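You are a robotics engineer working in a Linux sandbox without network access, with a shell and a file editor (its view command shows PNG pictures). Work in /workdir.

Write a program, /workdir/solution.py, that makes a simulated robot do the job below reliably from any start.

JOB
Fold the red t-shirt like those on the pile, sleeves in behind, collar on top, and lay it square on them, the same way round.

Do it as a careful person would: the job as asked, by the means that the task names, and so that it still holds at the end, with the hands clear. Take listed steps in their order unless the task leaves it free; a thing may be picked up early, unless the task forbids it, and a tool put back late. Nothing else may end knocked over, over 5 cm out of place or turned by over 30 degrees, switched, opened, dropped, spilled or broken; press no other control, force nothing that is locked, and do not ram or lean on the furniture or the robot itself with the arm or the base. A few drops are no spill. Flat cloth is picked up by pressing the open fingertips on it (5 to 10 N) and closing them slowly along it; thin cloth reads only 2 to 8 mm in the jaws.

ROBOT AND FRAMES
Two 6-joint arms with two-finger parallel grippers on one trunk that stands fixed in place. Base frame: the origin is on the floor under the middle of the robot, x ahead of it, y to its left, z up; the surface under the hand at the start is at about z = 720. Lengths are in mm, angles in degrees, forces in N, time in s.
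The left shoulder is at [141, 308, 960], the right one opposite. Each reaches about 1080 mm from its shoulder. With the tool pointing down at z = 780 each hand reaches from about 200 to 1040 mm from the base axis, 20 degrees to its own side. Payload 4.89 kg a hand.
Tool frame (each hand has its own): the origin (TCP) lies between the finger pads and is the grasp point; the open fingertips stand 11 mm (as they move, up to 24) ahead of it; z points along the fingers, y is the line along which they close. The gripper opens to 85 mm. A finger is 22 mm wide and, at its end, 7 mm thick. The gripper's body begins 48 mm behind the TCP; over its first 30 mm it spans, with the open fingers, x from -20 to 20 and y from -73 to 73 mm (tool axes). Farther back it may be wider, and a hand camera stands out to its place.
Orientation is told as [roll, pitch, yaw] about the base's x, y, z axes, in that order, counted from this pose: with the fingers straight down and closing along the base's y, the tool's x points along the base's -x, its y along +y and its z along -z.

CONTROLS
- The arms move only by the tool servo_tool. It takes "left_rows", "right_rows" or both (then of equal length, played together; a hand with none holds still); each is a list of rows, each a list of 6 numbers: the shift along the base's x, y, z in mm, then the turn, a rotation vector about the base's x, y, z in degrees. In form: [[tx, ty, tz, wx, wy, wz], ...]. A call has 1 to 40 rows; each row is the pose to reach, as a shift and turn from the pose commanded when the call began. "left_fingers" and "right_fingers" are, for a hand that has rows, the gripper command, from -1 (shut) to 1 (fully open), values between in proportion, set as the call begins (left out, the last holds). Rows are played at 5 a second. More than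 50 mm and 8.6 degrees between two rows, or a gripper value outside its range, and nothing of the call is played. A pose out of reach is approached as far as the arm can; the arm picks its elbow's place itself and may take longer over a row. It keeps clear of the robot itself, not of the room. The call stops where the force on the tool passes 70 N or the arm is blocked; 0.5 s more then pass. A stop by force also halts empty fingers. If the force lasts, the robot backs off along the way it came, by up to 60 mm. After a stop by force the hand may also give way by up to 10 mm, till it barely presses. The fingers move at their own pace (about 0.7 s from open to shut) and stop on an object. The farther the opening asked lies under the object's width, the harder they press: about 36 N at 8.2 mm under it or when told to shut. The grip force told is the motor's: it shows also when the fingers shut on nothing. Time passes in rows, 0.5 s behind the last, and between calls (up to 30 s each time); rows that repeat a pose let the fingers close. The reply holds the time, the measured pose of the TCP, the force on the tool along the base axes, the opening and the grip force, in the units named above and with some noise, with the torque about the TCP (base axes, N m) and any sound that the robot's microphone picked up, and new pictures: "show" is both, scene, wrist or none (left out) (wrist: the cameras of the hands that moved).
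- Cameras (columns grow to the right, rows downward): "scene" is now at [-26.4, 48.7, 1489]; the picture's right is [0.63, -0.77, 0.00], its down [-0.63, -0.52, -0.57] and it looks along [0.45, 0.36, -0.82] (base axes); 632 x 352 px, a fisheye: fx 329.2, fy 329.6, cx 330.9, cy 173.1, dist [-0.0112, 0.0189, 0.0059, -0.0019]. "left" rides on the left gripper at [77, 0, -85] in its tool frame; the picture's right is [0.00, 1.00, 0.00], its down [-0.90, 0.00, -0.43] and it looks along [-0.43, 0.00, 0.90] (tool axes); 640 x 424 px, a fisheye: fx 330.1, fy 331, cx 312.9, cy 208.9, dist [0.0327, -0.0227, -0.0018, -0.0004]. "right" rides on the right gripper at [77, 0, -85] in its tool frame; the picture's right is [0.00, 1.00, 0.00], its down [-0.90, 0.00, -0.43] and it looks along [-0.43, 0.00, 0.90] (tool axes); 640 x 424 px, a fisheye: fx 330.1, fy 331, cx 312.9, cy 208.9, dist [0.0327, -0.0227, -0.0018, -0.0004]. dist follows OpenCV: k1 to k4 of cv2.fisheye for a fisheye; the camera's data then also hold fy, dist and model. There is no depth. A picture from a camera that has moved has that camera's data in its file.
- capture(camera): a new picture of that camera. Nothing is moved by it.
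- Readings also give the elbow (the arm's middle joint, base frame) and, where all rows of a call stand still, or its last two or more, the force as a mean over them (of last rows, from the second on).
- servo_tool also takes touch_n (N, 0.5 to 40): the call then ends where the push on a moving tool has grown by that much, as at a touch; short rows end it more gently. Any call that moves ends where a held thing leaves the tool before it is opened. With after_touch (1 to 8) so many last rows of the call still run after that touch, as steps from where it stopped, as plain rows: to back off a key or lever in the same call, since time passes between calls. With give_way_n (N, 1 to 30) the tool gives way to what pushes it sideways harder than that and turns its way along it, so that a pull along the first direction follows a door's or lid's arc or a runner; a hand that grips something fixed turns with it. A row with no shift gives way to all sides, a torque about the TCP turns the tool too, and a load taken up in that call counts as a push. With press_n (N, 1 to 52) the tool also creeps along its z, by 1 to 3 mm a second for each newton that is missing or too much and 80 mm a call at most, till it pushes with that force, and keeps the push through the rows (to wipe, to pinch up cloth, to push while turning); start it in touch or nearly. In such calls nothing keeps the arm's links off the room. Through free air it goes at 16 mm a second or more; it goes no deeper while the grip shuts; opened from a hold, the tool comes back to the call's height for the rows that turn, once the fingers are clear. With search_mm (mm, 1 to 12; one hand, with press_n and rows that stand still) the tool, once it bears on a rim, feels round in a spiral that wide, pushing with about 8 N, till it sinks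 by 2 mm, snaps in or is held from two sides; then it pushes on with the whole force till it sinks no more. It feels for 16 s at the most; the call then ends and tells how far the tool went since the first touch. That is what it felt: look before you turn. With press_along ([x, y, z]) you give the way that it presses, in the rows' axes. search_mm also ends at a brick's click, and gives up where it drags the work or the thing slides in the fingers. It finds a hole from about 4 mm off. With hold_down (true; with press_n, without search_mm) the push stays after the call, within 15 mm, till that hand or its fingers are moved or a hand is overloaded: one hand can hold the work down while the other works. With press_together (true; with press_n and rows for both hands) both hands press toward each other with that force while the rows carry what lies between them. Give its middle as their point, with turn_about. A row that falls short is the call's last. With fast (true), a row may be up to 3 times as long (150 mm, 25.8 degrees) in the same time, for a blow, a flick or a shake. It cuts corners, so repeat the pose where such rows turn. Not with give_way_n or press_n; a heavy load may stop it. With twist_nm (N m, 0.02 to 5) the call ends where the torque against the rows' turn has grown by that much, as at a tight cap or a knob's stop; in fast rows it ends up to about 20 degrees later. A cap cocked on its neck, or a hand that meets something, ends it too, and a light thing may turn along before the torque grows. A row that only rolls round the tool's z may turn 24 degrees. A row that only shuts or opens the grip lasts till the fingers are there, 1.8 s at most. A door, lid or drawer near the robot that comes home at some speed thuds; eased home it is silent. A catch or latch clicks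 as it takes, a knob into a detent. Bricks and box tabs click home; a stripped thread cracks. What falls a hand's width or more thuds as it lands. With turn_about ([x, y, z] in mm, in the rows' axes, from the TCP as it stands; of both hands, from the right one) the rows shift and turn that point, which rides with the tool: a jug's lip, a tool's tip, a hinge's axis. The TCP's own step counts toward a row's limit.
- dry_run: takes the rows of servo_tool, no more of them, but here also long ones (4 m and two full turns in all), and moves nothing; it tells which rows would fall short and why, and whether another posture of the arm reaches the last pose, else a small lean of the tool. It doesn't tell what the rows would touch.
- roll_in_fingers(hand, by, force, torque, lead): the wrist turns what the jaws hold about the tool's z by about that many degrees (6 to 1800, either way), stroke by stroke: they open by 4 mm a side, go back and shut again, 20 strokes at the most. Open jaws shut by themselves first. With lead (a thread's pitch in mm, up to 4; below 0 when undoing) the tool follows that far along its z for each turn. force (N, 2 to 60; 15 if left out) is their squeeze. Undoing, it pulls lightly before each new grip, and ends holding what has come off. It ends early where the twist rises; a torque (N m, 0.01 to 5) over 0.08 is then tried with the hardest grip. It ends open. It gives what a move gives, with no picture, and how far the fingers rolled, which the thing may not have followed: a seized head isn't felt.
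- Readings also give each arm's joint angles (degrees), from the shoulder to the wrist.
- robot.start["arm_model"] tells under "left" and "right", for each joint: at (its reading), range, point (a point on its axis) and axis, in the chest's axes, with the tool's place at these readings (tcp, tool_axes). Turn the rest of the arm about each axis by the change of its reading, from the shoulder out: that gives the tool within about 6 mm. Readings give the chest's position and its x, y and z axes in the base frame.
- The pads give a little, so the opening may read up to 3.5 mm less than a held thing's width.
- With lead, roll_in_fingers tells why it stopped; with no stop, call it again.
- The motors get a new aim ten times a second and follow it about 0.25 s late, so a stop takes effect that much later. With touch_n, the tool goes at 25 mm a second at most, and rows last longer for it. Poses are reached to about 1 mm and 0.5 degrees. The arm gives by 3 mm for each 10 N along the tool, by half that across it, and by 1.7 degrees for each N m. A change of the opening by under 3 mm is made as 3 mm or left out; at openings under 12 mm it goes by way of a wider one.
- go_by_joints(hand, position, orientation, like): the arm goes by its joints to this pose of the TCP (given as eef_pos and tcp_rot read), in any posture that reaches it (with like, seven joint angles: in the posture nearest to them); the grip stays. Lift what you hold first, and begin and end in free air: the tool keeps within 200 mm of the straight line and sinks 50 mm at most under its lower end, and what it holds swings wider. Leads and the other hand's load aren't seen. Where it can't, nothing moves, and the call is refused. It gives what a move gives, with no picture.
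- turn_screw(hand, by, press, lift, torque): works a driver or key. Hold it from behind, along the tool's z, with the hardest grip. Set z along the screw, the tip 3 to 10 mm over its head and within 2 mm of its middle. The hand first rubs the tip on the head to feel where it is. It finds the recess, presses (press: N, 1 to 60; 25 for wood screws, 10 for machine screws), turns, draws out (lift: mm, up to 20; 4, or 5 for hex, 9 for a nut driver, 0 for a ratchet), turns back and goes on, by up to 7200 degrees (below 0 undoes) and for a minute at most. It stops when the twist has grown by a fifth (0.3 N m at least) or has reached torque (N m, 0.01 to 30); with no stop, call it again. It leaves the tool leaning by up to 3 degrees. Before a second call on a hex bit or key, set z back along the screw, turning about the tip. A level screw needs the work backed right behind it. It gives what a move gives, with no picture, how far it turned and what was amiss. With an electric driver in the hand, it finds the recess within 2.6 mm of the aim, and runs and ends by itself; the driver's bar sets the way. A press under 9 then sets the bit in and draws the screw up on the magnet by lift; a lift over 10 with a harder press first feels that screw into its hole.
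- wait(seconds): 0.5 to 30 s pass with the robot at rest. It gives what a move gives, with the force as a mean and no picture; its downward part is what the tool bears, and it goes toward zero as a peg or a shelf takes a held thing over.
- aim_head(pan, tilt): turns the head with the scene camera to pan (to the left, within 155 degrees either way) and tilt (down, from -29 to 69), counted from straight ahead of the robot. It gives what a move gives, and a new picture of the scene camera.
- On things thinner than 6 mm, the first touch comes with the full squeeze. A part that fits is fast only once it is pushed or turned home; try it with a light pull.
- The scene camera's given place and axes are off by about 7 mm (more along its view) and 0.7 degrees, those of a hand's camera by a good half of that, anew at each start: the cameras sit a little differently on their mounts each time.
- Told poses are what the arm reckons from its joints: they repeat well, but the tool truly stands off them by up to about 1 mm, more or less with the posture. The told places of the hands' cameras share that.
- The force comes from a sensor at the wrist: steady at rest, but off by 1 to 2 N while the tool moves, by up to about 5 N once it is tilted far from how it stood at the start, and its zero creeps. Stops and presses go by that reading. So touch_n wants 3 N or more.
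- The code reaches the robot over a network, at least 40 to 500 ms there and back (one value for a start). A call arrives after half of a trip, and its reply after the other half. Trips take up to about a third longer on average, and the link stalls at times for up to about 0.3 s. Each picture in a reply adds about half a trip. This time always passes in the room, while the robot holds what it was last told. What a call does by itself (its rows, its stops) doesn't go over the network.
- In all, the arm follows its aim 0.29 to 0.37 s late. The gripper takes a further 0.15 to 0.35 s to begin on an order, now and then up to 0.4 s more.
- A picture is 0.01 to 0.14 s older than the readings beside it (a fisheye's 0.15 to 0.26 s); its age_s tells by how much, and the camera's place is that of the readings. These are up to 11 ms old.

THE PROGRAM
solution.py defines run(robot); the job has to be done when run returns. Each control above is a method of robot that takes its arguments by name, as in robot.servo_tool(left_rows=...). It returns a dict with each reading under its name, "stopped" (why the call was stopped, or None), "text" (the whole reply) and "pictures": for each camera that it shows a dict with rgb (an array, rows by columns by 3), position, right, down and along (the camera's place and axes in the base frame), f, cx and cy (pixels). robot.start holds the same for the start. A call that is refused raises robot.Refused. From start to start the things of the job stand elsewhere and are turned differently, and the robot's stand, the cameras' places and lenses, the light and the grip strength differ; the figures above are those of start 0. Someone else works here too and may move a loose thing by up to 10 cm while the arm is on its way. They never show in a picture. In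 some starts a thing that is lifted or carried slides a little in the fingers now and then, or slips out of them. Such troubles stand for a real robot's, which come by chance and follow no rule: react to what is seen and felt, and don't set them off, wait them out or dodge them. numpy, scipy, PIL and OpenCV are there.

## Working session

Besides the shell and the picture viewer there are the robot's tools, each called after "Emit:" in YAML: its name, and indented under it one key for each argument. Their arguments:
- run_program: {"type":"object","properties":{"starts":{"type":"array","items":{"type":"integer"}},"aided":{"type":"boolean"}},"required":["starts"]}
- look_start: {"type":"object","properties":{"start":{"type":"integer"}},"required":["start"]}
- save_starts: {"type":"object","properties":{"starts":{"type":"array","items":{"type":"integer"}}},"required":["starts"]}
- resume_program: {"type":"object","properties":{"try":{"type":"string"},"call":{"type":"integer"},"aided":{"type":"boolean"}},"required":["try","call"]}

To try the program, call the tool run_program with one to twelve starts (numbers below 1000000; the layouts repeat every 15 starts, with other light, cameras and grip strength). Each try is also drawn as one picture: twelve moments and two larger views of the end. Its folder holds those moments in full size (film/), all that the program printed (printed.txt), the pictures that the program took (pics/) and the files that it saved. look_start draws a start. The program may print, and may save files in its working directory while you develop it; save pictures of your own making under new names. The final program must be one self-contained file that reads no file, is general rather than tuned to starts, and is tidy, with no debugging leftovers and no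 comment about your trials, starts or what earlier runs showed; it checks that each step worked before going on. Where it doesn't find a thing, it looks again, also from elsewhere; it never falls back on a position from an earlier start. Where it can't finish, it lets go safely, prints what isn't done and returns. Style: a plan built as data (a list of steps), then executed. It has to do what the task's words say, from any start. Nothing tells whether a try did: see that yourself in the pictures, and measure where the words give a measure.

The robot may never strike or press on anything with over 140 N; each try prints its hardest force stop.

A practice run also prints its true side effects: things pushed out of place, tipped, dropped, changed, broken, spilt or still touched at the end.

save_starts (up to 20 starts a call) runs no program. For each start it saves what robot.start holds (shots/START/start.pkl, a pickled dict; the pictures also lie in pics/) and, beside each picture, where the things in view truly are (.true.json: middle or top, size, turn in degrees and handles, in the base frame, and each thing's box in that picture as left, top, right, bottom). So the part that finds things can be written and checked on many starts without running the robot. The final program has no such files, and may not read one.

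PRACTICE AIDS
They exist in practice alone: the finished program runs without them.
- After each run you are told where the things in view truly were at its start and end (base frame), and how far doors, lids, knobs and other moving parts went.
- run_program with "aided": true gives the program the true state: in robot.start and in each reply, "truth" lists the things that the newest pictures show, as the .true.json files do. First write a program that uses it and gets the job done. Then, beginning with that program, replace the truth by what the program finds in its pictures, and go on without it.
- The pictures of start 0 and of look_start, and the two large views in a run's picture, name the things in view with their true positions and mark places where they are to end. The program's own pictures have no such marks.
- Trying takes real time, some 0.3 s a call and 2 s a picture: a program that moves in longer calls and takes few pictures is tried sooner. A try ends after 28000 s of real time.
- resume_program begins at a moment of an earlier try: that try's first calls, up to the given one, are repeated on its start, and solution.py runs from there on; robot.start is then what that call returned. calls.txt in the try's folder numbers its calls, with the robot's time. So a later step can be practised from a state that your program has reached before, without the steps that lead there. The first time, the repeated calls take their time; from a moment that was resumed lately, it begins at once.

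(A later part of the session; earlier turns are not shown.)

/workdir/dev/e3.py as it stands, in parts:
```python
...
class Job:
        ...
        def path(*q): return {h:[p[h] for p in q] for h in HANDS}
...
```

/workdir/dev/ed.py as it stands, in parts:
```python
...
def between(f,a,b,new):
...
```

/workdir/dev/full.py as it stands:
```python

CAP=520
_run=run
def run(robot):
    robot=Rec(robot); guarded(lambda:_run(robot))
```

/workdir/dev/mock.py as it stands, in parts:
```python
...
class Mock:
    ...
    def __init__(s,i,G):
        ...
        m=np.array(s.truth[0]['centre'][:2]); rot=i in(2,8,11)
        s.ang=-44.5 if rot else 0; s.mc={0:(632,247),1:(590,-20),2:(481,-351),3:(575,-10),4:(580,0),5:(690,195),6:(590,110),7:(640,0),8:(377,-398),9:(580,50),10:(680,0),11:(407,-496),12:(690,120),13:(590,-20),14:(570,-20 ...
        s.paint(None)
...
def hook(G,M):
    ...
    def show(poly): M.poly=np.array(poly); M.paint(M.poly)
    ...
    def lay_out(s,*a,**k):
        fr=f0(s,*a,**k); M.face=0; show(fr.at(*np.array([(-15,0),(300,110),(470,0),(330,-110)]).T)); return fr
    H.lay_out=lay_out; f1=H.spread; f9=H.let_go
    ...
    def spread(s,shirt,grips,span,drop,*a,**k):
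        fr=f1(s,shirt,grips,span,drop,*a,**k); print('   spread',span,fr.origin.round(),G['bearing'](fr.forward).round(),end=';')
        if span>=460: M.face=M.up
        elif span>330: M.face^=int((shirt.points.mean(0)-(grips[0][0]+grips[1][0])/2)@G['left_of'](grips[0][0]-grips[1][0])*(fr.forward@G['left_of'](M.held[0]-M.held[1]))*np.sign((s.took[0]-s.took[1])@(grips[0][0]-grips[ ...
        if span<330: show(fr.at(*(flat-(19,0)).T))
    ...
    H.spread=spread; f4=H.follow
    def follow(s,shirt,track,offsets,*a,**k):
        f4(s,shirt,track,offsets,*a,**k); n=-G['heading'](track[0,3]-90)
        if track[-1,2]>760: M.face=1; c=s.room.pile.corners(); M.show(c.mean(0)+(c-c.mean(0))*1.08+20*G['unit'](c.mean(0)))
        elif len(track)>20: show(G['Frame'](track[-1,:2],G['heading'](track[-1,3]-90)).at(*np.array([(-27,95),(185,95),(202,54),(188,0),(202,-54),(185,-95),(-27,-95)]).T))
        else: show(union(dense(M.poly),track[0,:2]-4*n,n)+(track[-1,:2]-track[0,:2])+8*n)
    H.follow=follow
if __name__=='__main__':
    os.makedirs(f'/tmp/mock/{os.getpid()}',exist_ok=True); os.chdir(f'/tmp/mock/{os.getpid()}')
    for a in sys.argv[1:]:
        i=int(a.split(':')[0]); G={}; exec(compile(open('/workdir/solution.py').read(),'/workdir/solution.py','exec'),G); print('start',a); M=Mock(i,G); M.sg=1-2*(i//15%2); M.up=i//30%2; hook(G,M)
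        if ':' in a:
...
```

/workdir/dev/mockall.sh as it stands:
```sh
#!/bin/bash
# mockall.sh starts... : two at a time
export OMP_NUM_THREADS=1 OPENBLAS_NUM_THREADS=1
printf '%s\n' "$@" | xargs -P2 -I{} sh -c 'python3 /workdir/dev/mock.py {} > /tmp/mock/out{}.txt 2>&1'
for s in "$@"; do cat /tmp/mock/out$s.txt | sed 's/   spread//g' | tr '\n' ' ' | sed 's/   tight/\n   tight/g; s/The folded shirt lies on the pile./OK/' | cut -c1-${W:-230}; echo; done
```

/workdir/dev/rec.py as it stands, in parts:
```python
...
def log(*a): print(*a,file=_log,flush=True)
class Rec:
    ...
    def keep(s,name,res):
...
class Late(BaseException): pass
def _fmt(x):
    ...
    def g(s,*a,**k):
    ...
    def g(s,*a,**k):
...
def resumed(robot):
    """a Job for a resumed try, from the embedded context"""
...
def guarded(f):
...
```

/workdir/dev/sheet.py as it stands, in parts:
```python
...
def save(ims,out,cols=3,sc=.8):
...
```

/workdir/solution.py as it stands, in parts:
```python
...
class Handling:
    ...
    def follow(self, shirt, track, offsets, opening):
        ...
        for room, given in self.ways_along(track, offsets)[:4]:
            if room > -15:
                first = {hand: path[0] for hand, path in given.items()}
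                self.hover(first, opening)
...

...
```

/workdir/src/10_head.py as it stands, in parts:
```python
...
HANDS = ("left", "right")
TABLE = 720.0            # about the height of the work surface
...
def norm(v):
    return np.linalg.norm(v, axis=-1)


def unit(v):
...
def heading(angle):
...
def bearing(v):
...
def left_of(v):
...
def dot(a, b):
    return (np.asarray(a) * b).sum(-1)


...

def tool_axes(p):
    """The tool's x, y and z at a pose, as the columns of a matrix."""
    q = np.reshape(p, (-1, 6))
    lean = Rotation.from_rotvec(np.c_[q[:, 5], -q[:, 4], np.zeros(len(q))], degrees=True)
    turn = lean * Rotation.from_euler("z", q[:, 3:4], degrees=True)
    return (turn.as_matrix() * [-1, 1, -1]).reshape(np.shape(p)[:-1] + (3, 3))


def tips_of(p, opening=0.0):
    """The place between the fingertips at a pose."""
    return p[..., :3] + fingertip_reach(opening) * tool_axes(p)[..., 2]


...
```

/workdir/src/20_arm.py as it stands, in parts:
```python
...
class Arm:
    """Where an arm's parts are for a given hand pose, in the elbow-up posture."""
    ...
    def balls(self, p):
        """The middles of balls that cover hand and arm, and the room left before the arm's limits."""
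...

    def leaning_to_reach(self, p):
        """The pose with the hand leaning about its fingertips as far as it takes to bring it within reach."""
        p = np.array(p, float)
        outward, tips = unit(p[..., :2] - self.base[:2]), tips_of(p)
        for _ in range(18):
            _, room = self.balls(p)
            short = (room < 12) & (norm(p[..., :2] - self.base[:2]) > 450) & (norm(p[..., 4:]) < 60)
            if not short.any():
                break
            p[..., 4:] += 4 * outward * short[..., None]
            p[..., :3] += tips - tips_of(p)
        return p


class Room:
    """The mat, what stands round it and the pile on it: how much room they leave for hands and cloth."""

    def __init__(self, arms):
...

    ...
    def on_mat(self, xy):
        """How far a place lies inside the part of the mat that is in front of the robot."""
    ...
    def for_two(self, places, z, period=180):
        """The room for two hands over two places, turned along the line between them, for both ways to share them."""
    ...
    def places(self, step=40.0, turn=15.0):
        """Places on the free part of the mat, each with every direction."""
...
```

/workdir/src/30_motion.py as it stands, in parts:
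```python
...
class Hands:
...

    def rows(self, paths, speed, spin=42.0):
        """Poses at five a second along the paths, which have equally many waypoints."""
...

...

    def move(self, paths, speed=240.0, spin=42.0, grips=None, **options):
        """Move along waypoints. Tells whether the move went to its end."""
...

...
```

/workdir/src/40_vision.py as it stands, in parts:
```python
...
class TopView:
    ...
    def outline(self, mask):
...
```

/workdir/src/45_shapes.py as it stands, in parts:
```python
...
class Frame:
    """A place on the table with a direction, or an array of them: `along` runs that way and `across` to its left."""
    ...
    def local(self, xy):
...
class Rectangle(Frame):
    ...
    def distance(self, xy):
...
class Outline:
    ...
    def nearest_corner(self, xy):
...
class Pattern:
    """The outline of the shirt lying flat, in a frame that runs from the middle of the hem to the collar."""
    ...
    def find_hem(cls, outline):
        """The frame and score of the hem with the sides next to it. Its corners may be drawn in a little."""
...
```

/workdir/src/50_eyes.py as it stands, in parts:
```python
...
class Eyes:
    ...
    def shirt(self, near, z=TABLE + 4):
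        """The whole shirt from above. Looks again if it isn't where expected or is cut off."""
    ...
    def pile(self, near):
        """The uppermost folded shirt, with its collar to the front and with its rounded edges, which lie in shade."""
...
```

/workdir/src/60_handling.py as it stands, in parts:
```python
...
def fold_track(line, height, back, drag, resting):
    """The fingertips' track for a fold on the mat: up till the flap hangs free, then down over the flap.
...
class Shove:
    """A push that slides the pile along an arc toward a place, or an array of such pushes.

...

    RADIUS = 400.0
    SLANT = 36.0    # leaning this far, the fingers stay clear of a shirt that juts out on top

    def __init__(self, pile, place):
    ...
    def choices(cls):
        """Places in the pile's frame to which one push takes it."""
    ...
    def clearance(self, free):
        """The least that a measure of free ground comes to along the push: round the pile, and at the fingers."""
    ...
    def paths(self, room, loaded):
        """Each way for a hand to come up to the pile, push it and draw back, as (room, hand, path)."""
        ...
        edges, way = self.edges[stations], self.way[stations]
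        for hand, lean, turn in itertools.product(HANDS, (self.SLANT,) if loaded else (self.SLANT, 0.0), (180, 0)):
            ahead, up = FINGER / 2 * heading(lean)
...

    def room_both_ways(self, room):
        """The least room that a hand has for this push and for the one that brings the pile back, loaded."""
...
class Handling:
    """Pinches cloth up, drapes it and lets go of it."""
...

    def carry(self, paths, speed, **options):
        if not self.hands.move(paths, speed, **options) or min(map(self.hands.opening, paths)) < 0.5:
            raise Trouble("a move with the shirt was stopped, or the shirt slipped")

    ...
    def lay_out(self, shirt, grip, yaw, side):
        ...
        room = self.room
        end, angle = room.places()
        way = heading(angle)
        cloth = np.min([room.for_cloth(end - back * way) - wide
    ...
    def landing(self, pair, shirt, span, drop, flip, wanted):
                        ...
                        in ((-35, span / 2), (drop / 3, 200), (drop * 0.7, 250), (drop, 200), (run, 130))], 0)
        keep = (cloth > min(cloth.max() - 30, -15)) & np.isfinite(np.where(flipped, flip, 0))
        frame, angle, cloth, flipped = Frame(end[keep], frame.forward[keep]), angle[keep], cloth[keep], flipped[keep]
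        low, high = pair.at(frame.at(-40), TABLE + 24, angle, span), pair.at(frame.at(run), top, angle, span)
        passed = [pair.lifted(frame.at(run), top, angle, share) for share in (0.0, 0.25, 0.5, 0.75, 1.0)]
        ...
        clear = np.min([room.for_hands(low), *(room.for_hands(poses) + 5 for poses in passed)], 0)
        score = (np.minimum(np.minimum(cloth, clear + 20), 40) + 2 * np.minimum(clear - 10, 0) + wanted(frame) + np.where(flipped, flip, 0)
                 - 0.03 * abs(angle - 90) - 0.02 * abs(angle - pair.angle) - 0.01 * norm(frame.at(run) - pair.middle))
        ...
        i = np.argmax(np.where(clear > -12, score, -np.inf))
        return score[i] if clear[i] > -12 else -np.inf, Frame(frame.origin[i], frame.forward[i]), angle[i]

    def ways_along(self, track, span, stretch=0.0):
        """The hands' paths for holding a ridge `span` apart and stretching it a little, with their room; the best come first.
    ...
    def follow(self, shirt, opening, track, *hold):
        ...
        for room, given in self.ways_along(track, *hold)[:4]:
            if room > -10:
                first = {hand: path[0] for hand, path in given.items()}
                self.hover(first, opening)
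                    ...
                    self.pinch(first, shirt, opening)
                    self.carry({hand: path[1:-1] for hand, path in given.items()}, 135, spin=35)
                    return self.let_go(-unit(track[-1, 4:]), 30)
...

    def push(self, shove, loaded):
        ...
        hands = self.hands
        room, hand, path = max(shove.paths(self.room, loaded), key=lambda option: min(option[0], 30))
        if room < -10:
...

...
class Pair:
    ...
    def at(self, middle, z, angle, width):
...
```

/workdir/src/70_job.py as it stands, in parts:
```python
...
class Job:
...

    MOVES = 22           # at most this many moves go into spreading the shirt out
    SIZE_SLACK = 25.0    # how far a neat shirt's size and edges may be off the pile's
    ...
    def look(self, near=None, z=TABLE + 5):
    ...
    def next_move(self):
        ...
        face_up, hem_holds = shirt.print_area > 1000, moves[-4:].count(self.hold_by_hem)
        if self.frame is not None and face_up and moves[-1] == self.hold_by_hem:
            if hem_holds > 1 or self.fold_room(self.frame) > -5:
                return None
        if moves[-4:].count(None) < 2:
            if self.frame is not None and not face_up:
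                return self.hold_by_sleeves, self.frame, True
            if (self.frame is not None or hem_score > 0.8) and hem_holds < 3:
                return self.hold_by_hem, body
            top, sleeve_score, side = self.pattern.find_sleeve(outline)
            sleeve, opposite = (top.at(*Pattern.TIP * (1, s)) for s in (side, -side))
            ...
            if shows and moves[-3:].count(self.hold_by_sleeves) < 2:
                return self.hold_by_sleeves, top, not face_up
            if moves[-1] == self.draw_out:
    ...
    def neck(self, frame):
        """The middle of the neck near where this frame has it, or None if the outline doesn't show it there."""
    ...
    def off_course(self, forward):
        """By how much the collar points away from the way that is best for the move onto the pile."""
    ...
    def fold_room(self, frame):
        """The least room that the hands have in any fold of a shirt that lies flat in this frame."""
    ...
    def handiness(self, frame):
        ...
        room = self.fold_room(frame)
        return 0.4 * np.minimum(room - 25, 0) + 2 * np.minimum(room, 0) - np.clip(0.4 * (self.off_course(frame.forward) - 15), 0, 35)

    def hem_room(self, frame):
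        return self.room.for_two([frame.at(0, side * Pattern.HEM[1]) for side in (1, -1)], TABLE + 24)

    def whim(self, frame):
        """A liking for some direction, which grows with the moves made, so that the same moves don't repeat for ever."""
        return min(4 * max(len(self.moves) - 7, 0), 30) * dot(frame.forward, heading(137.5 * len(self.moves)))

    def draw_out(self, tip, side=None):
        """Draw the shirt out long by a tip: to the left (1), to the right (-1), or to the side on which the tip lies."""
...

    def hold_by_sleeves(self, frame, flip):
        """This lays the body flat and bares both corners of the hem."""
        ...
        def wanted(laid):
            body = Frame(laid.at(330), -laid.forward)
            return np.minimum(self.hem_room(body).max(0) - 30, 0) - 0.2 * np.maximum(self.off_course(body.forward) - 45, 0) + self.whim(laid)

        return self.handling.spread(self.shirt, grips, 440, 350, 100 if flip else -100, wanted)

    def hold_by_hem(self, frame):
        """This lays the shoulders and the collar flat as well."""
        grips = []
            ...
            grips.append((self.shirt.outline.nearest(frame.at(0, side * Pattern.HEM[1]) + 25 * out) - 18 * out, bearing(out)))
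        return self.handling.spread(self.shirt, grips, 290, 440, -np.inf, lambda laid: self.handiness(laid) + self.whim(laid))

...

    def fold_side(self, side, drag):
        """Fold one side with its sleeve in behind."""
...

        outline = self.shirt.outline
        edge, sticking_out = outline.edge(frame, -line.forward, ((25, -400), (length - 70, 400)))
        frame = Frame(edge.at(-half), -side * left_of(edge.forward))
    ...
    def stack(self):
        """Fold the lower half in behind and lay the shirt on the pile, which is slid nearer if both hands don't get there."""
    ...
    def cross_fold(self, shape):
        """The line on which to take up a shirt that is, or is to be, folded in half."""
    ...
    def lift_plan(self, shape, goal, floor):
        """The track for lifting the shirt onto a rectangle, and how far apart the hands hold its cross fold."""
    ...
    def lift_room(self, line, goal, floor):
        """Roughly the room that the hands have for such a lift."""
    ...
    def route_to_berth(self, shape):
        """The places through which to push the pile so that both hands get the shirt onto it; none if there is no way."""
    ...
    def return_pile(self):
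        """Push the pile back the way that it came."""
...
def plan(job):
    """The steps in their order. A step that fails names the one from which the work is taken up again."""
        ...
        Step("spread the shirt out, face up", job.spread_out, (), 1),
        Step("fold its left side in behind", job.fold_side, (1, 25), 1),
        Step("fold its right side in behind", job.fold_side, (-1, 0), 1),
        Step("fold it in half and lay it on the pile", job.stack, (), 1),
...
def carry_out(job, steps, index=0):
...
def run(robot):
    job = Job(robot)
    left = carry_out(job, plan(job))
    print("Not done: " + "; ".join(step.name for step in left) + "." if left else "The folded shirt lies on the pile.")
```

```bash
cd /workdir && cat > dev/k12.py <<'EOF'
import sys; sys.path.insert(0,'/workdir/dev'); from h3 import *
np.set_printoptions(precision=0,suppress=True,linewidth=200)
def gap(l,r):
    B=[arms[h].balls(np.array(p,float))[0] for h,p in zip(HANDS,(l,r))]; g=norm(B[0][:,None]-B[1][None])-Arm.RADII[:,None]-Arm.RADII
    o=np.dstack(np.unravel_index(np.argsort(g.ravel())[:3],g.shape))[0]; print([(round(g[i,j]),int(i),int(j),B[0][i],B[1][j]) for i,j in o])
gap([384,-173,1125,-28,0,0],[269,-602,1122,-14,0,0])
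gap([195,-140,1130,-166,0,0],[318,-546,1129,21,0,0])
for y,z,l in ((-213,747,0),(-300,850,4),(-375,915,6),(-340,885,8)): gap([415,y,z,-2,0,0],[769,y-17,z,-2,0,0]); gap([415,y,z,-2,-12,0],[769,y-17,z,-2,-12,0])
EOF
python3 dev/k12.py
```

```text
[(86, 4, 14, array([ 316., -137., 1220.]), array([ 130., -220., 1193.])), (96, 7, 13, array([ 320.,  -97., 1367.]), array([ 102., -144., 1307.])), (111, 4, 13, array([ 316., -137., 1220.]), array([ 102., -144., 1307.]))]
[(17, 3, 14, array([ 195., -140., 1240.]), array([  76., -214., 1198.])), (17, 1, 14, array([ 204., -177., 1185.]), array([  76., -214., 1198.])), (32, 7, 13, array([ 150.,  -51., 1372.]), array([  30., -152., 1315.]))]
[(88, 6, 14, array([ 415., -213.,  999.]), array([ 263., -270., 1147.])), (90, 7, 14, array([ 351., -136.,  989.]), array([ 263., -270., 1147.])), (115, 7, 15, array([ 351., -136.,  989.]), array([ 155., -278., 1052.]))]
[(85, 7, 14, array([ 398., -141.,  998.]), array([ 278., -270., 1130.])), (106, 6, 13, array([ 467., -213.,  993.]), array([ 391., -261., 1213.])), (108, 6, 14, array([ 467., -213.,  993.]), array([ 278., -270., 1130.]))]
[(27, 7, 14, array([ 356., -219., 1092.]), array([ 244., -294., 1182.])), (57, 6, 14, array([ 415., -300., 1102.]), array([ 244., -294., 1182.])), (71, 6, 10, array([ 415., -300., 1102.]), array([ 495., -439., 1192.]))]
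[(34, 7, 14, array([ 403., -223., 1100.]), array([ 264., -294., 1164.])), (50, 7, 13, array([ 403., -223., 1100.]), array([ 362., -298., 1264.])), (66, 6, 13, array([ 467., -300., 1096.]), array([ 362., -298., 1264.]))]
[(-4, 7, 14, array([ 361., -291., 1157.]), array([ 237., -311., 1196.])), (26, 6, 10, array([ 415., -375., 1167.]), array([ 472., -483., 1235.])), (31, 7, 13, array([ 361., -291., 1157.]), array([ 314., -323., 1313.]))]
[(2, 7, 13, array([ 407., -294., 1164.]), array([ 351., -326., 1285.])), (13, 7, 14, array([ 407., -294., 1164.]), array([ 261., -313., 1177.])), (25, 6, 10, array([ 467., -375., 1161.]), array([ 518., -485., 1228.]))]
[(8, 7, 14, array([ 359., -257., 1127.]), array([ 240., -303., 1191.])), (47, 6, 10, array([ 415., -340., 1137.]), array([ 482., -463., 1216.])), (54, 7, 13, array([ 359., -257., 1127.]), array([ 322., -312., 1304.]))]
[(20, 7, 14, array([ 406., -261., 1134.]), array([ 262., -304., 1172.])), (24, 7, 13, array([ 406., -261., 1134.]), array([ 355., -313., 1276.])), (45, 6, 10, array([ 467., -340., 1131.]), array([ 526., -464., 1209.]))]
```

```bash
cd /workdir && cat > /tmp/e4.py <<'EOF'
import sys; sys.path.insert(0,'/workdir/dev'); from ed import *
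sub(60,"            if room > -10:\n","            if room > -15:\n")
between(20,"    def leaning_to_reach(self, p):","\n\nclass Room",'''    def leaning_to_reach(self, p):
        """The pose with the hand leaning about its fingertips, outward or inward, as far as it takes to be within reach."""
        p = np.array(p, float)
        far = norm(p[..., :2] - self.base[:2]) > 450
        step, tips = np.where(far, 4, -4)[..., None] * unit(p[..., :2] - self.base[:2]), tips_of(p)
        for turn in range(18):
            short = (self.balls(p)[1] < 12) & (norm(p[..., 4:]) < 60) & (far | (turn < 4))
            if not short.any():
                break
            p[..., 4:] += step * short[..., None]
            p[..., :3] += tips - tips_of(p)
        return p
''')
sub(60,'''        end, angle = room.places()
        end, angle = end[abs(angle - 90) < 100]''','''        end, angle = room.places(20.0, 7.5)
        end, angle = end[abs(angle - 90) < 100]''')
sub(60,'''        keep = (cloth > min(cloth.max() - 30, -15)) & np.isfinite(np.where(flipped, flip, 0))
        frame, angle, cloth, flipped = Frame(end[keep], frame.forward[keep]), angle[keep], cloth[keep], flipped[keep]
''','''        keep = np.flatnonzero((cloth > min(cloth.max() - 30, -15)) & np.isfinite(np.where(flipped, flip, 0)))
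        frame, angle, cloth, flipped = (part[keep[::len(keep) // 4000 + 1]] for part in (frame, angle, cloth, flipped))
''')
sub(60,"Frame(frame.origin[i], frame.forward[i]), angle[i]","frame[i], angle[i]")
EOF
python3 /tmp/e4.py; time python3 dev/k11.py 022_start26 121; time python3 dev/k11.py 022_start26 149 | head -1;  time python3 dev/k11.py 022_start23 109 | head -1; time python3 dev/k11.py 022_start18 105 | head -1
```

```text
pair {'left': [438.0, -272.0, 744.0, -60.0, 0.0, 0.0], 'right': [364.0, -550.0, 744.0, 30.0, 0.0, 0.0]} -> -30 [ 366. -136.] -23
    [386. -96.] -45 cloth 65 low 4 high -51 lean [64, 0] fold 19 [2, 22]
    [ 346. -136.] -30 cloth 30 low 15 high -1 lean [64, 0] fold 16 [46, 9]
    [ 346. -176.] -15 cloth 24 low 18 high 16 lean [56, 4] fold 21 [16, 13]
    [ 326. -196.] 0 cloth -7 low 19 high 17 lean [32, 12] fold 8 [-2, 19]
    [ 366. -296.] 15 cloth -19 low 18 high 13 lean [28, 20] fold -10 [-15, 2]
    [ 326. -276.] 30 cloth -25 low 4 high 22 lean [0, 20] fold -13 [-10, 5]
    [ 366. -316.] 45 cloth -9 low -13 high 28 lean [0, 24] fold -29 [-20, -17]
    [ 426. -456.] 60 cloth 32 low -40 high 15 lean [0, 16] fold -42 [8, -29]
    [ 446. -556.] 75 cloth 75 low -38 high 24 lean [0, 4] fold -46 [19, 9]
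    [ 446. -516.] 90 cloth -13 low -19 high 47 lean [0, 0] fold -20 [27, 12]
pair {'left': [402.0, -162.0, 744.0, -46.0, 0.0, 0.0], 'right': [404.0, -433.0, 744.0, 44.0, 0.0, 0.0]} -> -23 [ 346. -196.] -15
pair {'left': [416.0, -2.0, 744.0, -58.0, 0.0, 0.0], 'right': [370.0, -163.0, 744.0, 32.0, 0.0, 0.0]} -> 7 [380. -93.] -23
pair {'left': [350.0, 227.0, 744.0, -41.0, 0.0, 0.0], 'right': [351.0, 72.0, 744.0, 49.0, 0.0, 0.0]} -> 28 [372. 172.] -7
real	0m17.906s
user	0m17.759s
sys	0m0.254s

real	0m17.957s
user	0m17.905s
sys	0m0.222s

real	0m14.200s
user	0m14.159s
sys	0m0.181s

real	0m12.113s
user	0m12.038s
sys	0m0.221s
```

```bash
cd /workdir && cat > dev/k13.py <<'EOF'
import sys,time,cProfile,pstats; sys.path.insert(0,'/workdir/dev'); from off import *
for run,n in (('022_start26',121),('022_start18',105)):
    J=at(run,n); body=J.pattern.find_hem(J.shirt.outline)[0]
    def f():
        try: J.hold_by_hem(body)
        except Done: pass
    t=time.process_time(); cProfile.run('f()','/tmp/p'); print(time.process_time()-t)
pstats.Stats('/tmp/p').sort_stats('cumtime').print_stats(22)
EOF
OMP_NUM_THREADS=1 python3 dev/k13.py | cut -c1-150
```

```text
   hover {'left': [438.0, -272.0, 744.0, -60.0, 0.0, 0.0], 'right': [364.0, -550.0, 744.0, 30.0, 0.0, 0.0]}
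9.889398423
   hover {'left': [350.0, 227.0, 744.0, -41.0, 0.0, 0.0], 'right': [351.0, 72.0, 744.0, 49.0, 0.0, 0.0]}
11.047056573
Sat Dec 26 17:01:47 2026    /tmp/p

         378948 function calls in 11.118 seconds

   Ordered by: cumulative time
   List reduced from 184 to 22 due to restriction <22>

   ncalls  tottime  percall  cumtime  percall filename:lineno(function)
        1    0.000    0.000   11.118   11.118 {built-in method builtins.exec}
        1    0.000    0.000   11.118   11.118 <string>:1(<module>)
        1    0.000    0.000   11.118   11.118 /workdir/dev/k13.py:4(f)
        1    0.000    0.000   11.118   11.118 <string>:1395(hold_by_hem)
        1    0.000    0.000   11.118   11.118 <string>:1105(spread)
        2    0.002    0.001   11.087    5.543 <string>:1129(landing)
       76    0.109    0.001    8.182    0.108 <string>:176(leaning_to_reach)
     1764    6.057    0.003    6.153    0.003 <string>:90(tool_axes)
      932    1.175    0.001    5.566    0.006 <string>:148(balls)
        2    0.000    0.000    5.095    2.548 <string>:1401(<lambda>)
        2    0.000    0.000    5.095    2.548 <string>:1354(handiness)
        2    0.000    0.000    5.095    2.547 <string>:1346(fold_room)
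       12    0.001    0.000    5.093    0.424 <string>:245(for_two)
       18    0.001    0.000    4.510    0.251 <string>:1217(at)
      832    0.029    0.000    2.955    0.004 <string>:98(tips_of)
       50    0.618    0.012    2.539    0.051 <string>:238(for_hands)
        2    0.000    0.000    1.898    0.949 <string>:258(for_lift)
        6    0.000    0.000    1.898    0.316 <string>:260(<genexpr>)
       10    0.001    0.000    1.897    0.190 <string>:1221(lifted)
     9510    1.581    0.000    1.581    0.000 {method 'reduce' of 'numpy.ufunc' objects}
     3076    0.007    0.000    1.238    0.000 <string>:48(norm)
```

```bash
cd /workdir && cat > /tmp/e5.py <<'EOF'
import sys; sys.path.insert(0,'/workdir/dev'); from ed import *
between(10,"def tool_axes(p):","def tips_of",'''def tool_axes(p):
    """The tool's x, y and z at a pose, as the columns of a matrix."""
    way, (cos, sin) = unit(p[..., 4:]), np.split(heading(norm(p[..., 4:])), 2, -1)
    tilt = np.concatenate([(cos - 1) * way, sin], -1)
    level = [np.concatenate([v, 0 * sin], -1) + dot(v, way)[..., None] * tilt
             for v in (-heading(p[..., 3]), heading(p[..., 3] + 90))]
    return np.stack([*level, np.concatenate([sin * way, -cos], -1)], -1)


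''')
sub(10,"    return np.linalg.norm(v, axis=-1)\n","    return np.sqrt(dot(v, v))\n")
sub(10,"    return (np.asarray(a) * b).sum(-1)\n",'    return np.einsum("...i,...i", a, b)\n')
between(20,"    def leaning_to_reach(self, p):","\n\nclass Room",'''    def leaning_to_reach(self, poses):
        """Poses with the hand leaning about its fingertips, outward or inward, as far as it takes to be within reach."""
        p = np.array(poses, float).reshape(-1, 6)
        far, tips, short = norm(p[:, :2] - self.base[:2]) > 450, tips_of(p), np.arange(len(p))
        step = np.where(far, 4, -4)[:, None] * unit(p[:, :2] - self.base[:2])
        for turn in range(18):
            short = short[(self.balls(p[short])[1] < 12) & (norm(p[short, 4:]) < 60) & (far[short] | (turn < 4))]
            if not len(short):
                break
            p[short, 4:] += step[short]
            p[short, :3] += tips[short] - tips_of(p[short])
        return p.reshape(np.shape(poses))
''')
EOF
python3 - <<'EOF'
import sys; sys.path.insert(0,'/workdir/dev'); from h3 import *
p=np.random.default_rng(0).normal(size=(50,6))*30; np.save('/tmp/ta.npy',tool_axes(p))
EOF
python3 /tmp/e5.py; python3 - <<'EOF'
import sys; sys.path.insert(0,'/workdir/dev'); from h3 import *
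p=np.random.default_rng(0).normal(size=(50,6))*30; print(abs(np.load('/tmp/ta.npy')-tool_axes(p)).max(),abs(np.load('/tmp/ta.npy')[3]-tool_axes(p[3])).max())
EOF
OMP_NUM_THREADS=1 python3 dev/k13.py | cut -c1-150 | head -24
```

```text
1.723815534759865e-11 1.5859702440224055e-11
   hover {'left': [438.0, -272.0, 744.0, -60.0, 0.0, 0.0], 'right': [364.0, -550.0, 744.0, 30.0, 0.0, 0.0]}
2.9050693240000003
   hover {'left': [350.0, 227.0, 744.0, -41.0, 0.0, 0.0], 'right': [351.0, 72.0, 744.0, 49.0, 0.0, 0.0]}
2.714360618
Sat Dec 26 17:02:12 2026    /tmp/p

         486940 function calls in 2.723 seconds

   Ordered by: cumulative time
   List reduced from 183 to 22 due to restriction <22>

   ncalls  tottime  percall  cumtime  percall filename:lineno(function)
        1    0.000    0.000    2.723    2.723 {built-in method builtins.exec}
        1    0.000    0.000    2.723    2.723 <string>:1(<module>)
        1    0.000    0.000    2.723    2.723 /workdir/dev/k13.py:4(f)
        1    0.000    0.000    2.723    2.723 <string>:1396(hold_by_hem)
        1    0.000    0.000    2.722    2.722 <string>:1106(spread)
        2    0.002    0.001    2.694    1.347 <string>:1130(landing)
       50    0.551    0.011    1.405    0.028 <string>:239(for_hands)
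        2    0.000    0.000    1.211    0.606 <string>:1402(<lambda>)
        2    0.000    0.000    1.211    0.606 <string>:1355(handiness)
        2    0.000    0.000    1.211    0.605 <string>:1347(fold_room)
       12    0.001    0.000    1.210    0.101 <string>:246(for_two)
       76    0.081    0.001    1.067    0.014 <string>:177(leaning_to_reach)
```

```bash
cd /workdir && cat > /tmp/e6.py <<'EOF'
import sys; sys.path.insert(0,'/workdir/dev'); from ed import *
sub(70,"    MOVES = 22 ","    MOVES = 40 ")
sub(70,'''        if self.frame is not None and face_up and moves[-1] == self.hold_by_hem:
            if hem_holds > 1 or self.fold_room(self.frame) > -5:
                return None
        if moves[-4:].count(None) < 2:
''','''        if self.frame is not None and face_up and moves[-1] == self.hold_by_hem:
            if self.off_course(self.frame.forward) < 60 and self.fold_room(self.frame) > (-25 if hem_holds > 1 else -5):
                return None
        if moves[-4:].count(None) < 2:
            face = 1 if face_up else -1
            if self.frame is not None and face * self.frame.forward[0] < -0.3:
                # It would end with its collar toward the robot. Two hands can't swap sides, but one can turn it round.
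                return self.draw_out, outline.nearest_corner(self.frame.at(*Pattern.TIP * (1, face))), 1
''')
sub(70,"- np.clip(0.4 * (self.off_course(frame.forward) - 15), 0, 35)","- 0.5 * np.maximum(self.off_course(frame.forward) - 15, 0)")
between(70,"    def whim(self","    def draw_out",'''    def whim(self, frame):
        """A liking for some direction, which grows each time that a move is made again, so that nothing repeats for ever."""
        return min(7 * self.moves[:-1].count(self.moves[-1]), 28) * dot(frame.forward, heading(137.5 * len(self.moves)))

''')
between(70,"    def fold_side(self","        outline = self.shirt.outline\n        edge",'''    def fold_side(self, side, drag, taper):
        """Fold one side with its sleeve in behind. The fold is pulled taut, and runs a little inward at the shoulder."""
        frame, half = self.frame, self.room.pile.size[1] / 2 - 4
        length, nape = frame.local(self.shirt.outline.ring)[:, 0].max(), self.neck(frame)
        along, across = Pattern.NAPE if nape is None else frame.local(nape)
        fold = side * half + np.clip(across / 2, -6, 6)
        low, high = frame.at(15, fold + side), frame.at(length - 44, fold - side * taper)
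        line = Frame((low + high) / 2, -side * left_of(unit(high - low)))
        stretch = np.clip(Pattern.NAPE[0] + 10 - along, 4, 20)
        self.handling.follow(self.shirt, 40, fold_track(line, 170, 162, drag, 12), norm(high - low), stretch)
        self.look()

''')
sub(70,"job.fold_side, (1, 25), 1)","job.fold_side, (1, 25, 3), 1)")
sub(70,"job.fold_side, (-1, 0), 1)","job.fold_side, (-1, 0, 9), 1)")
sub(70,'''    left = carry_out(job, plan(job))
''','''    left = carry_out(job, plan(job))
    with contextlib.suppress(Trouble, robot.Refused):
        job.return_pile()
''')
EOF
python3 /tmp/e6.py; cat > dev/y4.py <<'EOF'
VAR={}
def run(robot):
    robot=Rec(robot); J,c=resumed(robot); VAR.update(c['var']); guarded(lambda:trial(robot,J,c))
def trial(robot,J,c):
    J.look(np.array(c['near']),z=c['z']); steps=plan(J); left=carry_out(J,steps[:VAR.get('until',9)],VAR.get('step',4)); print([s.name for s in left])
    log('FINAL',_fmt(J.room.pile))
CAP=VAR.get('cap',1e9)
_put=Handling.put_down
def _stop(s): _put(s); raise Late()
Handling.put_down=_stop
EOF
sed -i 's/def follow(s,shirt,track,offsets,\*a,\*\*k):/def follow(s,shirt,opening,track,*a,**k):/; s/f4(s,shirt,track,offsets,\*a,\*\*k)/f4(s,shirt,opening,track,*a,**k)/' dev/mock.py
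python3 - <<'EOF'
import sys; sys.path.insert(0,'/workdir/dev'); from ed import *
sub('/workdir/dev/mock.py',"    H.follow=follow\n",'''    H.follow=follow; f5=H.push
    def push(s,shove,loaded):
        f5(s,shove,loaded); a,b=shove.piles[0],shove.piles[-1]; t=M.truth[1]; t['centre']=[*b.at(*a.local(np.array(t['centre'][:2]))),751]; t['yaw']+=G['bearing'](b.forward)-G['bearing'](a.forward)
        print('   push',loaded,b.origin.round(),round(G['bearing'](b.forward)),end=';'); show(b.at(*a.local(M.poly).T) if loaded else M.poly)
    H.push=push
''')
sub('/workdir/dev/mock.py',"M.show(c.mean(0)+(c-c.mean(0))*1.08+20*G['unit'](c.mean(0)))","M.show(c.mean(0)+(c-c.mean(0))*1.04+8*G['unit'](c.mean(0)))")
sub('/workdir/dev/mock.py',"s.mc={0:(632,247),1:(590,-20),2:(481,-351),3:(575,-10),4:(580,0),5:(690,195),6:(590,110),7:(640,0),8:(377,-398),9:(580,50),10:(680,0),11:(407,-496),12:(690,120),13:(590,-20),14:(570,-20)}","s.mc={0:(637,245),1:(588,-4),2:(482,-350),3:(592,-8),4:(592,-10),5:(682,194),6:(594,90),7:(641,41),8:(380,-393),9:(645,-9),10:(632,42),11:(406,-496),12:(685,94),13:(588,41),14:(570,-20)}")
EOF
python3 dev/build.py dev/full.py && time W=600 dev/mockall.sh 2 8 11 0 5 13
```

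```text
start 2  470 [ 681. -212.] -173.0; 440 [ 661. -152.] -158.0; 290 [ 381. -112.] -7.0;   push False [ 558. -416.] -14;   push True [ 377. -680.] -55;OK t 202.8 stops 0 cpu 17 

start 8  470 [ 339. -315.] 7.0; 440 [ 379. -375.] 23.0; 290 [ 659. -315.] 135.0; 470 [ 339. -315.] 7.0; 440 [ 379. -375.] 23.0; 290 [ 659. -315.] 135.0; 470 [ 459. -315.] 38.0; 440 [ 379. -375.] 23.0; 290 [ 659. -315.] 135.0; 470 [ 359. -335.] 0.0; 440 [ 379. -375.] 23.0; 290 [ 659. -315.] 135.0; 470 [ 459. -315.] 38.0; 440 [ 339. -335.] 15.0; 290 [ 659. -315.] 135.0; 470 [ 359. -335.] 0.0;late t 535.2 stops 0 cpu 51 

start 11  470 [ 365. -358.] 15.0; 440 [ 305. -398.] 7.0; 290 [ 645. -398.] 135.0; 470 [ 365. -338.] 7.0; 440 [ 305. -398.] 7.0; 290 [ 645. -398.] 135.0; 470 [ 385. -398.] 23.0; 440 [ 305. -398.] 7.0; 290 [ 645. -398.] 135.0; 470 [ 365. -398.] 0.0; 440 [ 305. -398.] 7.0; 290 [ 645. -398.] 135.0; 470 [ 485. -418.] 38.0; 440 [ 305. -398.] 7.0; 290 [ 645. -398.] 135.0; 470 [ 365. -398.] 0.0;late t 529.6 stops 0 cpu 53 

start 0  470 [757. 305.] 180.0; 440 [777. 305.] 172.0; 290 [357. 305.] -7.0;OK t 188.0 stops 0 cpu 13 

start 5  470 [803. 216.] 180.0; 440 [803. 216.] 180.0; 290 [403. 196.] 0.0;OK t 186.4 stops 0 cpu 14 

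start 13  470 [809. 139.] 180.0; 440 [849.  79.] 172.0; 290 [389.  59.] 7.0;OK t 179.8 stops 0 cpu 13 

real	1m24.203s
user	2m41.490s
sys	0m2.053s
```

```bash
cd /workdir && python3 - <<'EOF'
import sys; sys.path.insert(0,'/workdir/dev'); from ed import *
f='/workdir/dev/mock.py'
sub(f,"fr=f0(s,*a,**k); M.face=0;","fr=f0(s,*a,**k); M.head=-fr.forward; M.par=M.which*np.sign(M.head[1]); M.which=1; print('   out',fr.origin.round(),G['bearing'](-fr.forward).round(),end=';'); M.face=0;")
sub(f,"        if span>=460: M.face=M.up\n","        if span>=460: M.face=int(fr.forward[0]*M.par>0); M.sg=np.sign(G['left_of'](fr.forward)[1]*M.head[1])\n")
sub(f,"M.sg=1-2*(i//15%2); M.up=i//30%2;","M.which=1-2*(i//15%2);")
EOF
time W=600 dev/mockall.sh 8 11 26 17 28 15
```

```text
start 8    out [419.   5.] 90.0; 470 [ 339. -315.] 7.0; 440 [ 579. -295.] 112.0; 290 [ 659. -315.] 135.0;   out [419.   5.] 90.0; 470 [ 339. -315.] 7.0; 440 [ 579. -295.] 112.0; 290 [ 659. -315.] 135.0;   out [419.   5.] 90.0; 470 [ 459. -315.] 38.0; 440 [ 579. -295.] 112.0; 290 [ 659. -315.] 135.0;   out [419.   5.] 90.0; 470 [ 359. -335.] 0.0; 440 [ 579. -295.] 112.0; 290 [ 659. -315.] 135.0;   out [419.   5.] 90.0; 470 [ 459. -315.] 38.0;
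   tight -13 461 hold_by_sleeves row 11 12 gap -3 [ 3 14] [(148, 308), (204, 327)] [[169, -193, 1130, -131, 0, 0], [519, -462, 1130, 68, 0, 0]] 
   tight -18 464 hold_by_sleeves row 2 3 gap -8 [ 6 13] [(161, 308), (204, 346)] [[149, -179, 1130, -131, 0, 0], [538, -477, 1130, 68, 0, 0]]  440 [599.   5.] -128.0; 290 [ 419. -355.] 45.0;Could not spread the shirt out, face up: step. Could not spread the shirt out, face up: step. late t 535.8 stops 0 cpu 71 

start 11    out [445. -98.] 105.0; 470 [ 365. -358.] 15.0; 440 [ 305. -398.] 7.0; 290 [ 645. -398.] 135.0;   out [445. -98.] 90.0;   out [445. -98.] 90.0; 470 [ 365. -358.] 15.0; 440 [ 305. -398.] 7.0; 290 [ 645. -398.] 135.0;   out [445. -98.] 90.0;   out [445. -98.] 90.0; 470 [ 365. -358.] 15.0; 440 [ 665. -478.] 165.0; 290 [ 345. -158.] -23.0;Could not fold it in half and lay it on the pile: the hands don't get the shirt onto the pile.    out [445. -98.] 90.0;late t 530.4 stops 5 cpu 52 

start 26    out [445. -98.] 105.0; 470 [ 365. -358.] 15.0; 440 [ 305. -398.] 7.0; 290 [ 645. -398.] 135.0;   out [445. -98.] 90.0; 470 [ 365. -338.] 7.0; 440 [ 305. -398.] 7.0; 290 [ 645. -398.] 135.0;   out [445. -98.] 90.0;   out [445. -98.] 90.0; 470 [ 385. -398.] 23.0; 440 [ 665. -478.] 165.0; 290 [ 345. -158.] -23.0;Could not fold it in half and lay it on the pile: the hands don't get the shirt onto the pile.    out [445. -98.] 90.0; 470 [ 365. -358.] 15.0;late t 524.4 stops 5 cpu 52 

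start 17    out [521.  48.] 105.0; 470 [ 681. -212.] -173.0; 440 [ 481. -272.] 60.0; 290 [361. -92.] -15.0;   push False [ 558. -416.] -14;   push True [ 377. -680.] -55;OK t 208.2 stops 0 cpu 16 

start 28    out [469. 319.] 75.0; 470 [809. 139.] 180.0; 440 [349. 279.] -15.0; 290 [749. 119.] 158.0;   out [469. 359.] 75.0; 470 [789. 179.] -173.0; 440 [789.  59.] 158.0; 290 [369.  19.] 15.0;OK t 265.8 stops 0 cpu 23 

start 15    out [597. 605.] 90.0; 470 [757. 305.] 180.0; 440 [457. 405.] -30.0; 290 [777. 205.] 180.0;   out [477. 525.] 90.0; 470 [757. 305.] 180.0; 440 [817. 285.] 158.0; 290 [357. 305.] -7.0;OK t 274.4 stops 0 cpu 27 

real	2m14.096s
user	4m1.492s
sys	0m2.420s
```

```bash
cd /workdir && cat > /tmp/e7.py <<'EOF'
import sys; sys.path.insert(0,'/workdir/dev'); from ed import *
sub(30,"def rows(self, paths, speed, spin=42.0):","def rows(self, paths, speed, spin):")
sub(30,"def move(self, paths, speed=240.0, spin=42.0,","def move(self, paths, speed=240.0, spin=35.0,")
sub(60,"135, spin=35)","135)")
sub(60,"def carry(self, paths, speed, **options):\n        if not self.hands.move(paths, speed, **options)","def carry(self, paths, speed):\n        if not self.hands.move(paths, speed)")
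sub(60,"np.flatnonzero((cloth > min(cloth.max() - 30, -15)) & np.isfinite(np.where(flipped, flip, 0)))","np.flatnonzero(cloth > min(cloth.max() - 30, -15))")
sub(60,"wanted(frame) + np.where(flipped, flip, 0)","wanted(frame) + flip * flipped")
sub(70,'''            if self.frame is not None and not face_up:
                return self.hold_by_sleeves, self.frame, True
''','')
sub(70,"return self.hold_by_hem, body\n","return self.hold_by_hem, body, face_up\n")
sub(70,"return self.hold_by_sleeves, top, not face_up","return self.hold_by_sleeves, top")
sub(70,"def hold_by_sleeves(self, frame, flip):","def hold_by_sleeves(self, frame):")
sub(70,'''            body = Frame(laid.at(330), -laid.forward)
            return np.minimum(self.hem_room(body).max(0) - 30, 0) - 0.2 * np.maximum(self.off_course(body.forward) - 45, 0) + self.whim(laid)
''','''            at_hem = self.room.for_two([laid.at(330, side * Pattern.HEM[1]) for side in (1, -1)], TABLE + 24).max(0)
            return np.minimum(at_hem - 30, 0) - 80 * np.maximum(abs(laid.forward[:, 1]) - 0.6, 0) + self.whim(laid)
''')
sub(70,"440, 350, 100 if flip else -100, wanted)","440, 350, 0, wanted)")
between(70,"    def hem_room(","    def whim(","")
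sub(70,'''    def hold_by_hem(self, frame):
        """This lays the shoulders and the collar flat as well."""''','''    def hold_by_hem(self, frame, face_up):
        """This lays the shoulders and the collar flat as well, and turns the shirt over if its back shows."""''')
sub(70,"290, 440, -np.inf, lambda","290, 440, -100 if face_up else 60, lambda")
f='/workdir/dev/mock.py'
sub(f,"        elif span>330: M.face^=","        else: M.face^=")
EOF
python3 /tmp/e7.py; cat > dev/k14.py <<'EOF'
import sys,time; sys.path.insert(0,'/workdir/dev'); from off import *
np.set_printoptions(precision=0,suppress=True,linewidth=200)
J=job(11); R=J.room; P=R.pile; J.free_of_shirt=lambda xy:np.minimum(R.on_mat(xy)-10,sh.distance(xy)-30)
sh=Rectangle(Frame((345,-158),heading(-23)).at(200,-25),heading(-23),430,187.)
def level(P):
    pl=P.at(*Shove.choices().T); S=Shove(P[None][np.zeros(len(pl),int)],pl); c=S.clearance(J.free_of_shirt); b=S.room_both_ways(R); L=J.lift_room(J.cross_fold(sh)[None],S.piles[-1],762); return pl,S,c,b,L
pl,S,c,b,L=level(P)
for i in np.argsort(-c)[:40]:
    s=Shove(P,pl[i]); bk=Shove(s.piles[-1],P.origin)
    print('  ',pl[i],round(bearing(S.piles[-1][i].forward)),'clear',round(c[i]),'hands',round(b[i]),'lift',round(L[i]),[round(o[0]) for o in s.paths(R,False)][4:],[round(o[0]) for o in bk.paths(R,True)][2:])
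EOF
python3 dev/k14.py
```

```text
   [ 245. -791.] -31 clear 37 hands -39 lift -190 [-63, -63, -1, -1] [-39, -39]
   [ 246. -788.] -26 clear 37 hands -30 lift -191 [-34, -34, -1, -1] [-30, -30]
   [ 248. -785.] -21 clear 37 hands -19 lift -195 [-7, -7, -1, -1] [-19, -19]
   [ 249. -781.] -16 clear 37 hands -5 lift -199 [2, 2, -1, -1] [-5, -5]
   [ 250. -778.] -11 clear 37 hands 2 lift -205 [2, 2, -1, -1] [11, 11]
   [ 317. -827.] -31 clear 37 hands -115 lift -246 [-37, -37, -1, -1] [-115, -115]
   [ 322. -813.] -21 clear 37 hands -92 lift -232 [-6, -6, -1, -1] [-92, -92]
   [ 327. -800.] -11 clear 37 hands -59 lift -235 [2, 2, -1, -1] [-59, -59]
   [ 310. -839.] -42 clear 37 hands -126 lift -282 [-66, -66, -1, -1] [-126, -126]
   [ 330. -786.] 0 clear 37 hands -17 lift -240 [2, 2, -1, -1] [-17, -17]
   [ 412. -779.] 10 clear 37 hands -29 lift -268 [2, 2, -1, -1] [-29, -29]
   [  96. -734.] -11 clear 30 hands 2 lift -161 [55, 55, 99, 99] [2, 2]
   [ 407. -811.] -6 clear 20 hands -108 lift -268 [2, 2, -1, -1] [-108, -108]
   [  97. -731.] -16 clear 19 hands 2 lift -147 [55, 55, 103, 103] [2, 2]
   [ 383. -871.] -36 clear 16 hands -164 lift -324 [-31, -31, -1, -1] [-164, -164]
   [ 397. -842.] -21 clear 11 hands -164 lift -274 [-6, -6, -1, -1] [-164, -164]
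   [ 366. -899.] -52 clear 11 hands -164 lift -379 [-56, -56, -1, -1] [-164, -164]
   [ 493. -758.] 20 clear 10 hands -24 lift -288 [2, 2, -1, -1] [-24, -24]
   [  19. -712.] -11 clear 8 hands 2 lift -147 [55, 55, 48, 48] [2, -15]
   [  98. -727.] -21 clear 8 hands 2 lift -134 [55, 55, 103, 103] [2, 2]
   [  16. -726.] 0 clear 5 hands -39 lift -184 [55, 55, 39, 39] [-39, -66]
   [ 100. -724.] -26 clear -1 hands -7 lift -123 [55, 55, 103, 103] [-7, -14]
   [ 151. -833.] -11 clear -7 hands -105 lift -257 [-46, -46, -21, -21] [-105, -105]
   [ 141. -829.] -26 clear -7 hands -63 lift -227 [-41, -41, -21, -21] [-63, -103]
   [ 144. -831.] -21 clear -7 hands -81 lift -237 [-41, -41, -21, -21] [-81, -94]
   [ 148. -832.] -16 clear -7 hands -97 lift -247 [-41, -41, -21, -21] [-97, -97]
   [ 138. -828.] -31 clear -7 hands -57 lift -219 [-41, -41, -21, -21] [-57, -94]
   [ 572. -723.] 31 clear -8 hands -17 lift -300 [2, 2, -1, -1] [-17, -17]
   [ 101. -721.] -31 clear -10 hands -25 lift -112 [55, 55, 103, 103] [-25, -39]
   [ 646. -673.] 41 clear -12 hands -18 lift -303 [2, 2, -1, -1] [-18, -18]
   [  90. -893.] -42 clear -15 hands -78 lift -286 [-41, -41, -21, -21] [-78, -94]
   [ 316. -563.] -52 clear -20 hands -41 lift -91 [-45, -45, -14, -14] [-41, -41]
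   [  24. -699.] -21 clear -21 hands -18 lift -112 [55, 55, 56, 56] [-18, -18]
   [ 256. -619.] -42 clear -21 hands -41 lift -105 [-45, -45, 25, 1] [-41, -41]
   [ 195. -679.] -11 clear -25 hands -81 lift -105 [-45, -45, 73, -15] [-81, -81]
   [ -61. -701.] -6 clear -29 hands -56 lift -162 [55, 55, 12, 12] [-56, -83]
   [ 102. -900.] -31 clear -29 hands -92 lift -291 [-41, -41, -21, -21] [-92, -106]
   [ 386. -517.] -62 clear -31 hands -41 lift -44 [-45, -45, -25, -25] [-41, -41]
   [ 208. -684.] -31 clear -31 hands -41 lift -83 [-45, -45, 73, 1] [-41, -41]
   [ 198. -680.] -16 clear -32 hands -63 lift -101 [-45, -45, 73, -3] [-63, -63]
```

```bash
cd /workdir && cat > /tmp/e8.py <<'EOF'
import sys; sys.path.insert(0,'/workdir/dev'); from ed import *
sub(60,"    SLANT = 36.0    # leaning this far, the fingers stay clear of a shirt that juts out on top\n","    LEANS = (36.0, 18.0, 0.0)    # a hand that leans stays clear of a shirt that juts out on top\n")
sub(60,"(self.SLANT,) if loaded else (self.SLANT, 0.0), (180, 0))","self.LEANS[:2 if loaded else 3], (180, 0))")
sub(60,"key=lambda option: min(option[0], 30))","key=lambda option: min(option[0], 15))")
EOF
python3 /tmp/e8.py; cat >> dev/k14.py <<'EOF'
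print('level 2')
for i in np.flatnonzero((c>0)&(b>-10)):
    p2,S2,c2,b2,L2=level(S.piles[-1][i]); j=np.argmax(np.min([c2,b2,L2-5],0)); print(pl[i],round(b[i]),'->',p2[j],round(bearing(S2.piles[-1][j].forward)),'clear',round(c2[j]),'hands',round(b2[j]),'lift',round(L2[j]),round(J.handling.ways_along(*J.lift_plan(sh,S2.piles[-1][j],762))[0][0]))
print(J.route_to_berth(sh))
EOF
python3 dev/k14.py | sed -n '1,14p;41,80p'
```

```text
   [ 245. -791.] -31 clear 37 hands -1 lift -190 [-239, -239, -63, -63, -38, -38, -1, -1] [-482, -482, -39, -39, 31, 19]
   [ 246. -788.] -26 clear 37 hands -1 lift -191 [-245, -245, -34, -34, -19, -19, -1, -1] [-464, -464, -30, -30, 38, 27]
   [ 248. -785.] -21 clear 37 hands -1 lift -195 [-252, -252, -7, -7, -8, -8, -1, -1] [-445, -445, -19, -19, 47, 36]
   [ 249. -781.] -16 clear 37 hands 2 lift -199 [-259, -259, 2, 2, -8, -8, -1, -1] [-424, -424, -5, -5, 58, 48]
   [ 250. -778.] -11 clear 37 hands 2 lift -205 [-267, -267, 2, 2, -8, -8, -1, -1] [-403, -403, 11, 11, 70, 62]
   [ 317. -827.] -31 clear 37 hands -45 lift -246 [-281, -281, -37, -37, -12, -12, -1, -1] [-537, -537, -115, -115, -45, -57]
   [ 322. -813.] -21 clear 37 hands -26 lift -232 [-288, -288, -6, -6, -8, -8, -1, -1] [-496, -496, -92, -92, -26, -37]
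   [ 327. -800.] -11 clear 37 hands 0 lift -235 [-296, -296, 2, 2, -8, -8, -1, -1] [-450, -450, -59, -59, 0, -8]
   [ 310. -839.] -42 clear 37 hands -55 lift -282 [-277, -277, -66, -66, -22, -22, -1, -1] [-573, -573, -126, -126, -55, -67]
   [ 330. -786.] 0 clear 37 hands 2 lift -240 [-304, -304, 2, 2, -8, -8, -1, -1] [-401, -401, -17, -17, 34, 29]
   [ 412. -779.] 10 clear 37 hands 2 lift -268 [-333, -333, 2, 2, -8, -8, -1, -1] [-396, -396, -29, -29, 13, 11]
   [  96. -734.] -11 clear 30 hands 2 lift -161 [-349, -349, 55, 55, 108, 96, 99, 99] [-219, -219, 2, 2, -8, -8]
   [ 407. -811.] -6 clear 20 hands -52 lift -268 [-330, -330, 2, 2, -8, -8, -1, -1] [-474, -474, -108, -108, -52, -59]
   [  97. -731.] -16 clear 19 hands 2 lift -147 [-349, -349, 55, 55, 110, 96, 103, 103] [-197, -197, 2, 2, -8, -8]
level 2
[ 245. -791.] -1 -> [ 411. -518.] -31 clear 40 hands 67 lift -26 0
[ 246. -788.] -1 -> [ 423. -429.] -26 clear -30 hands 52 lift -32 9
[ 248. -785.] -1 -> [ 414. -511.] -42 clear 20 hands 34 lift -30 -15
[ 249. -781.] 2 -> [ 390. -494.] -36 clear 13 hands 15 lift -49 13
[ 250. -778.] 2 -> [ 416. -504.] -52 clear 4 hands -7 lift -30 -30
[  98. -727.] 2 -> [ -45. -657.] -31 clear -73 hands -42 lift -69 -81
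[  97. -731.] 2 -> [ -47. -660.] -36 clear -74 hands -42 lift -63 -78
[  96. -734.] 2 -> [ -53. -677.] -31 clear -53 hands -42 lift -85 -78
[ 327. -800.] 0 -> [ 442. -501.] -31 clear 19 hands 72 lift -6 4
[ 330. -786.] 2 -> [ 445. -487.] -42 clear -11 hands 35 lift -9 -8
[  19. -712.] 2 -> [-130. -655.] -31 clear -75 hands -42 lift -81 -57
[ 412. -779.] 2 -> [ 435. -540.] -21 clear 24 hands 33 lift -2 -6
[ 493. -758.] 2 -> [ 473. -519.] -11 clear -32 hands -17 lift -5 13
[]
```

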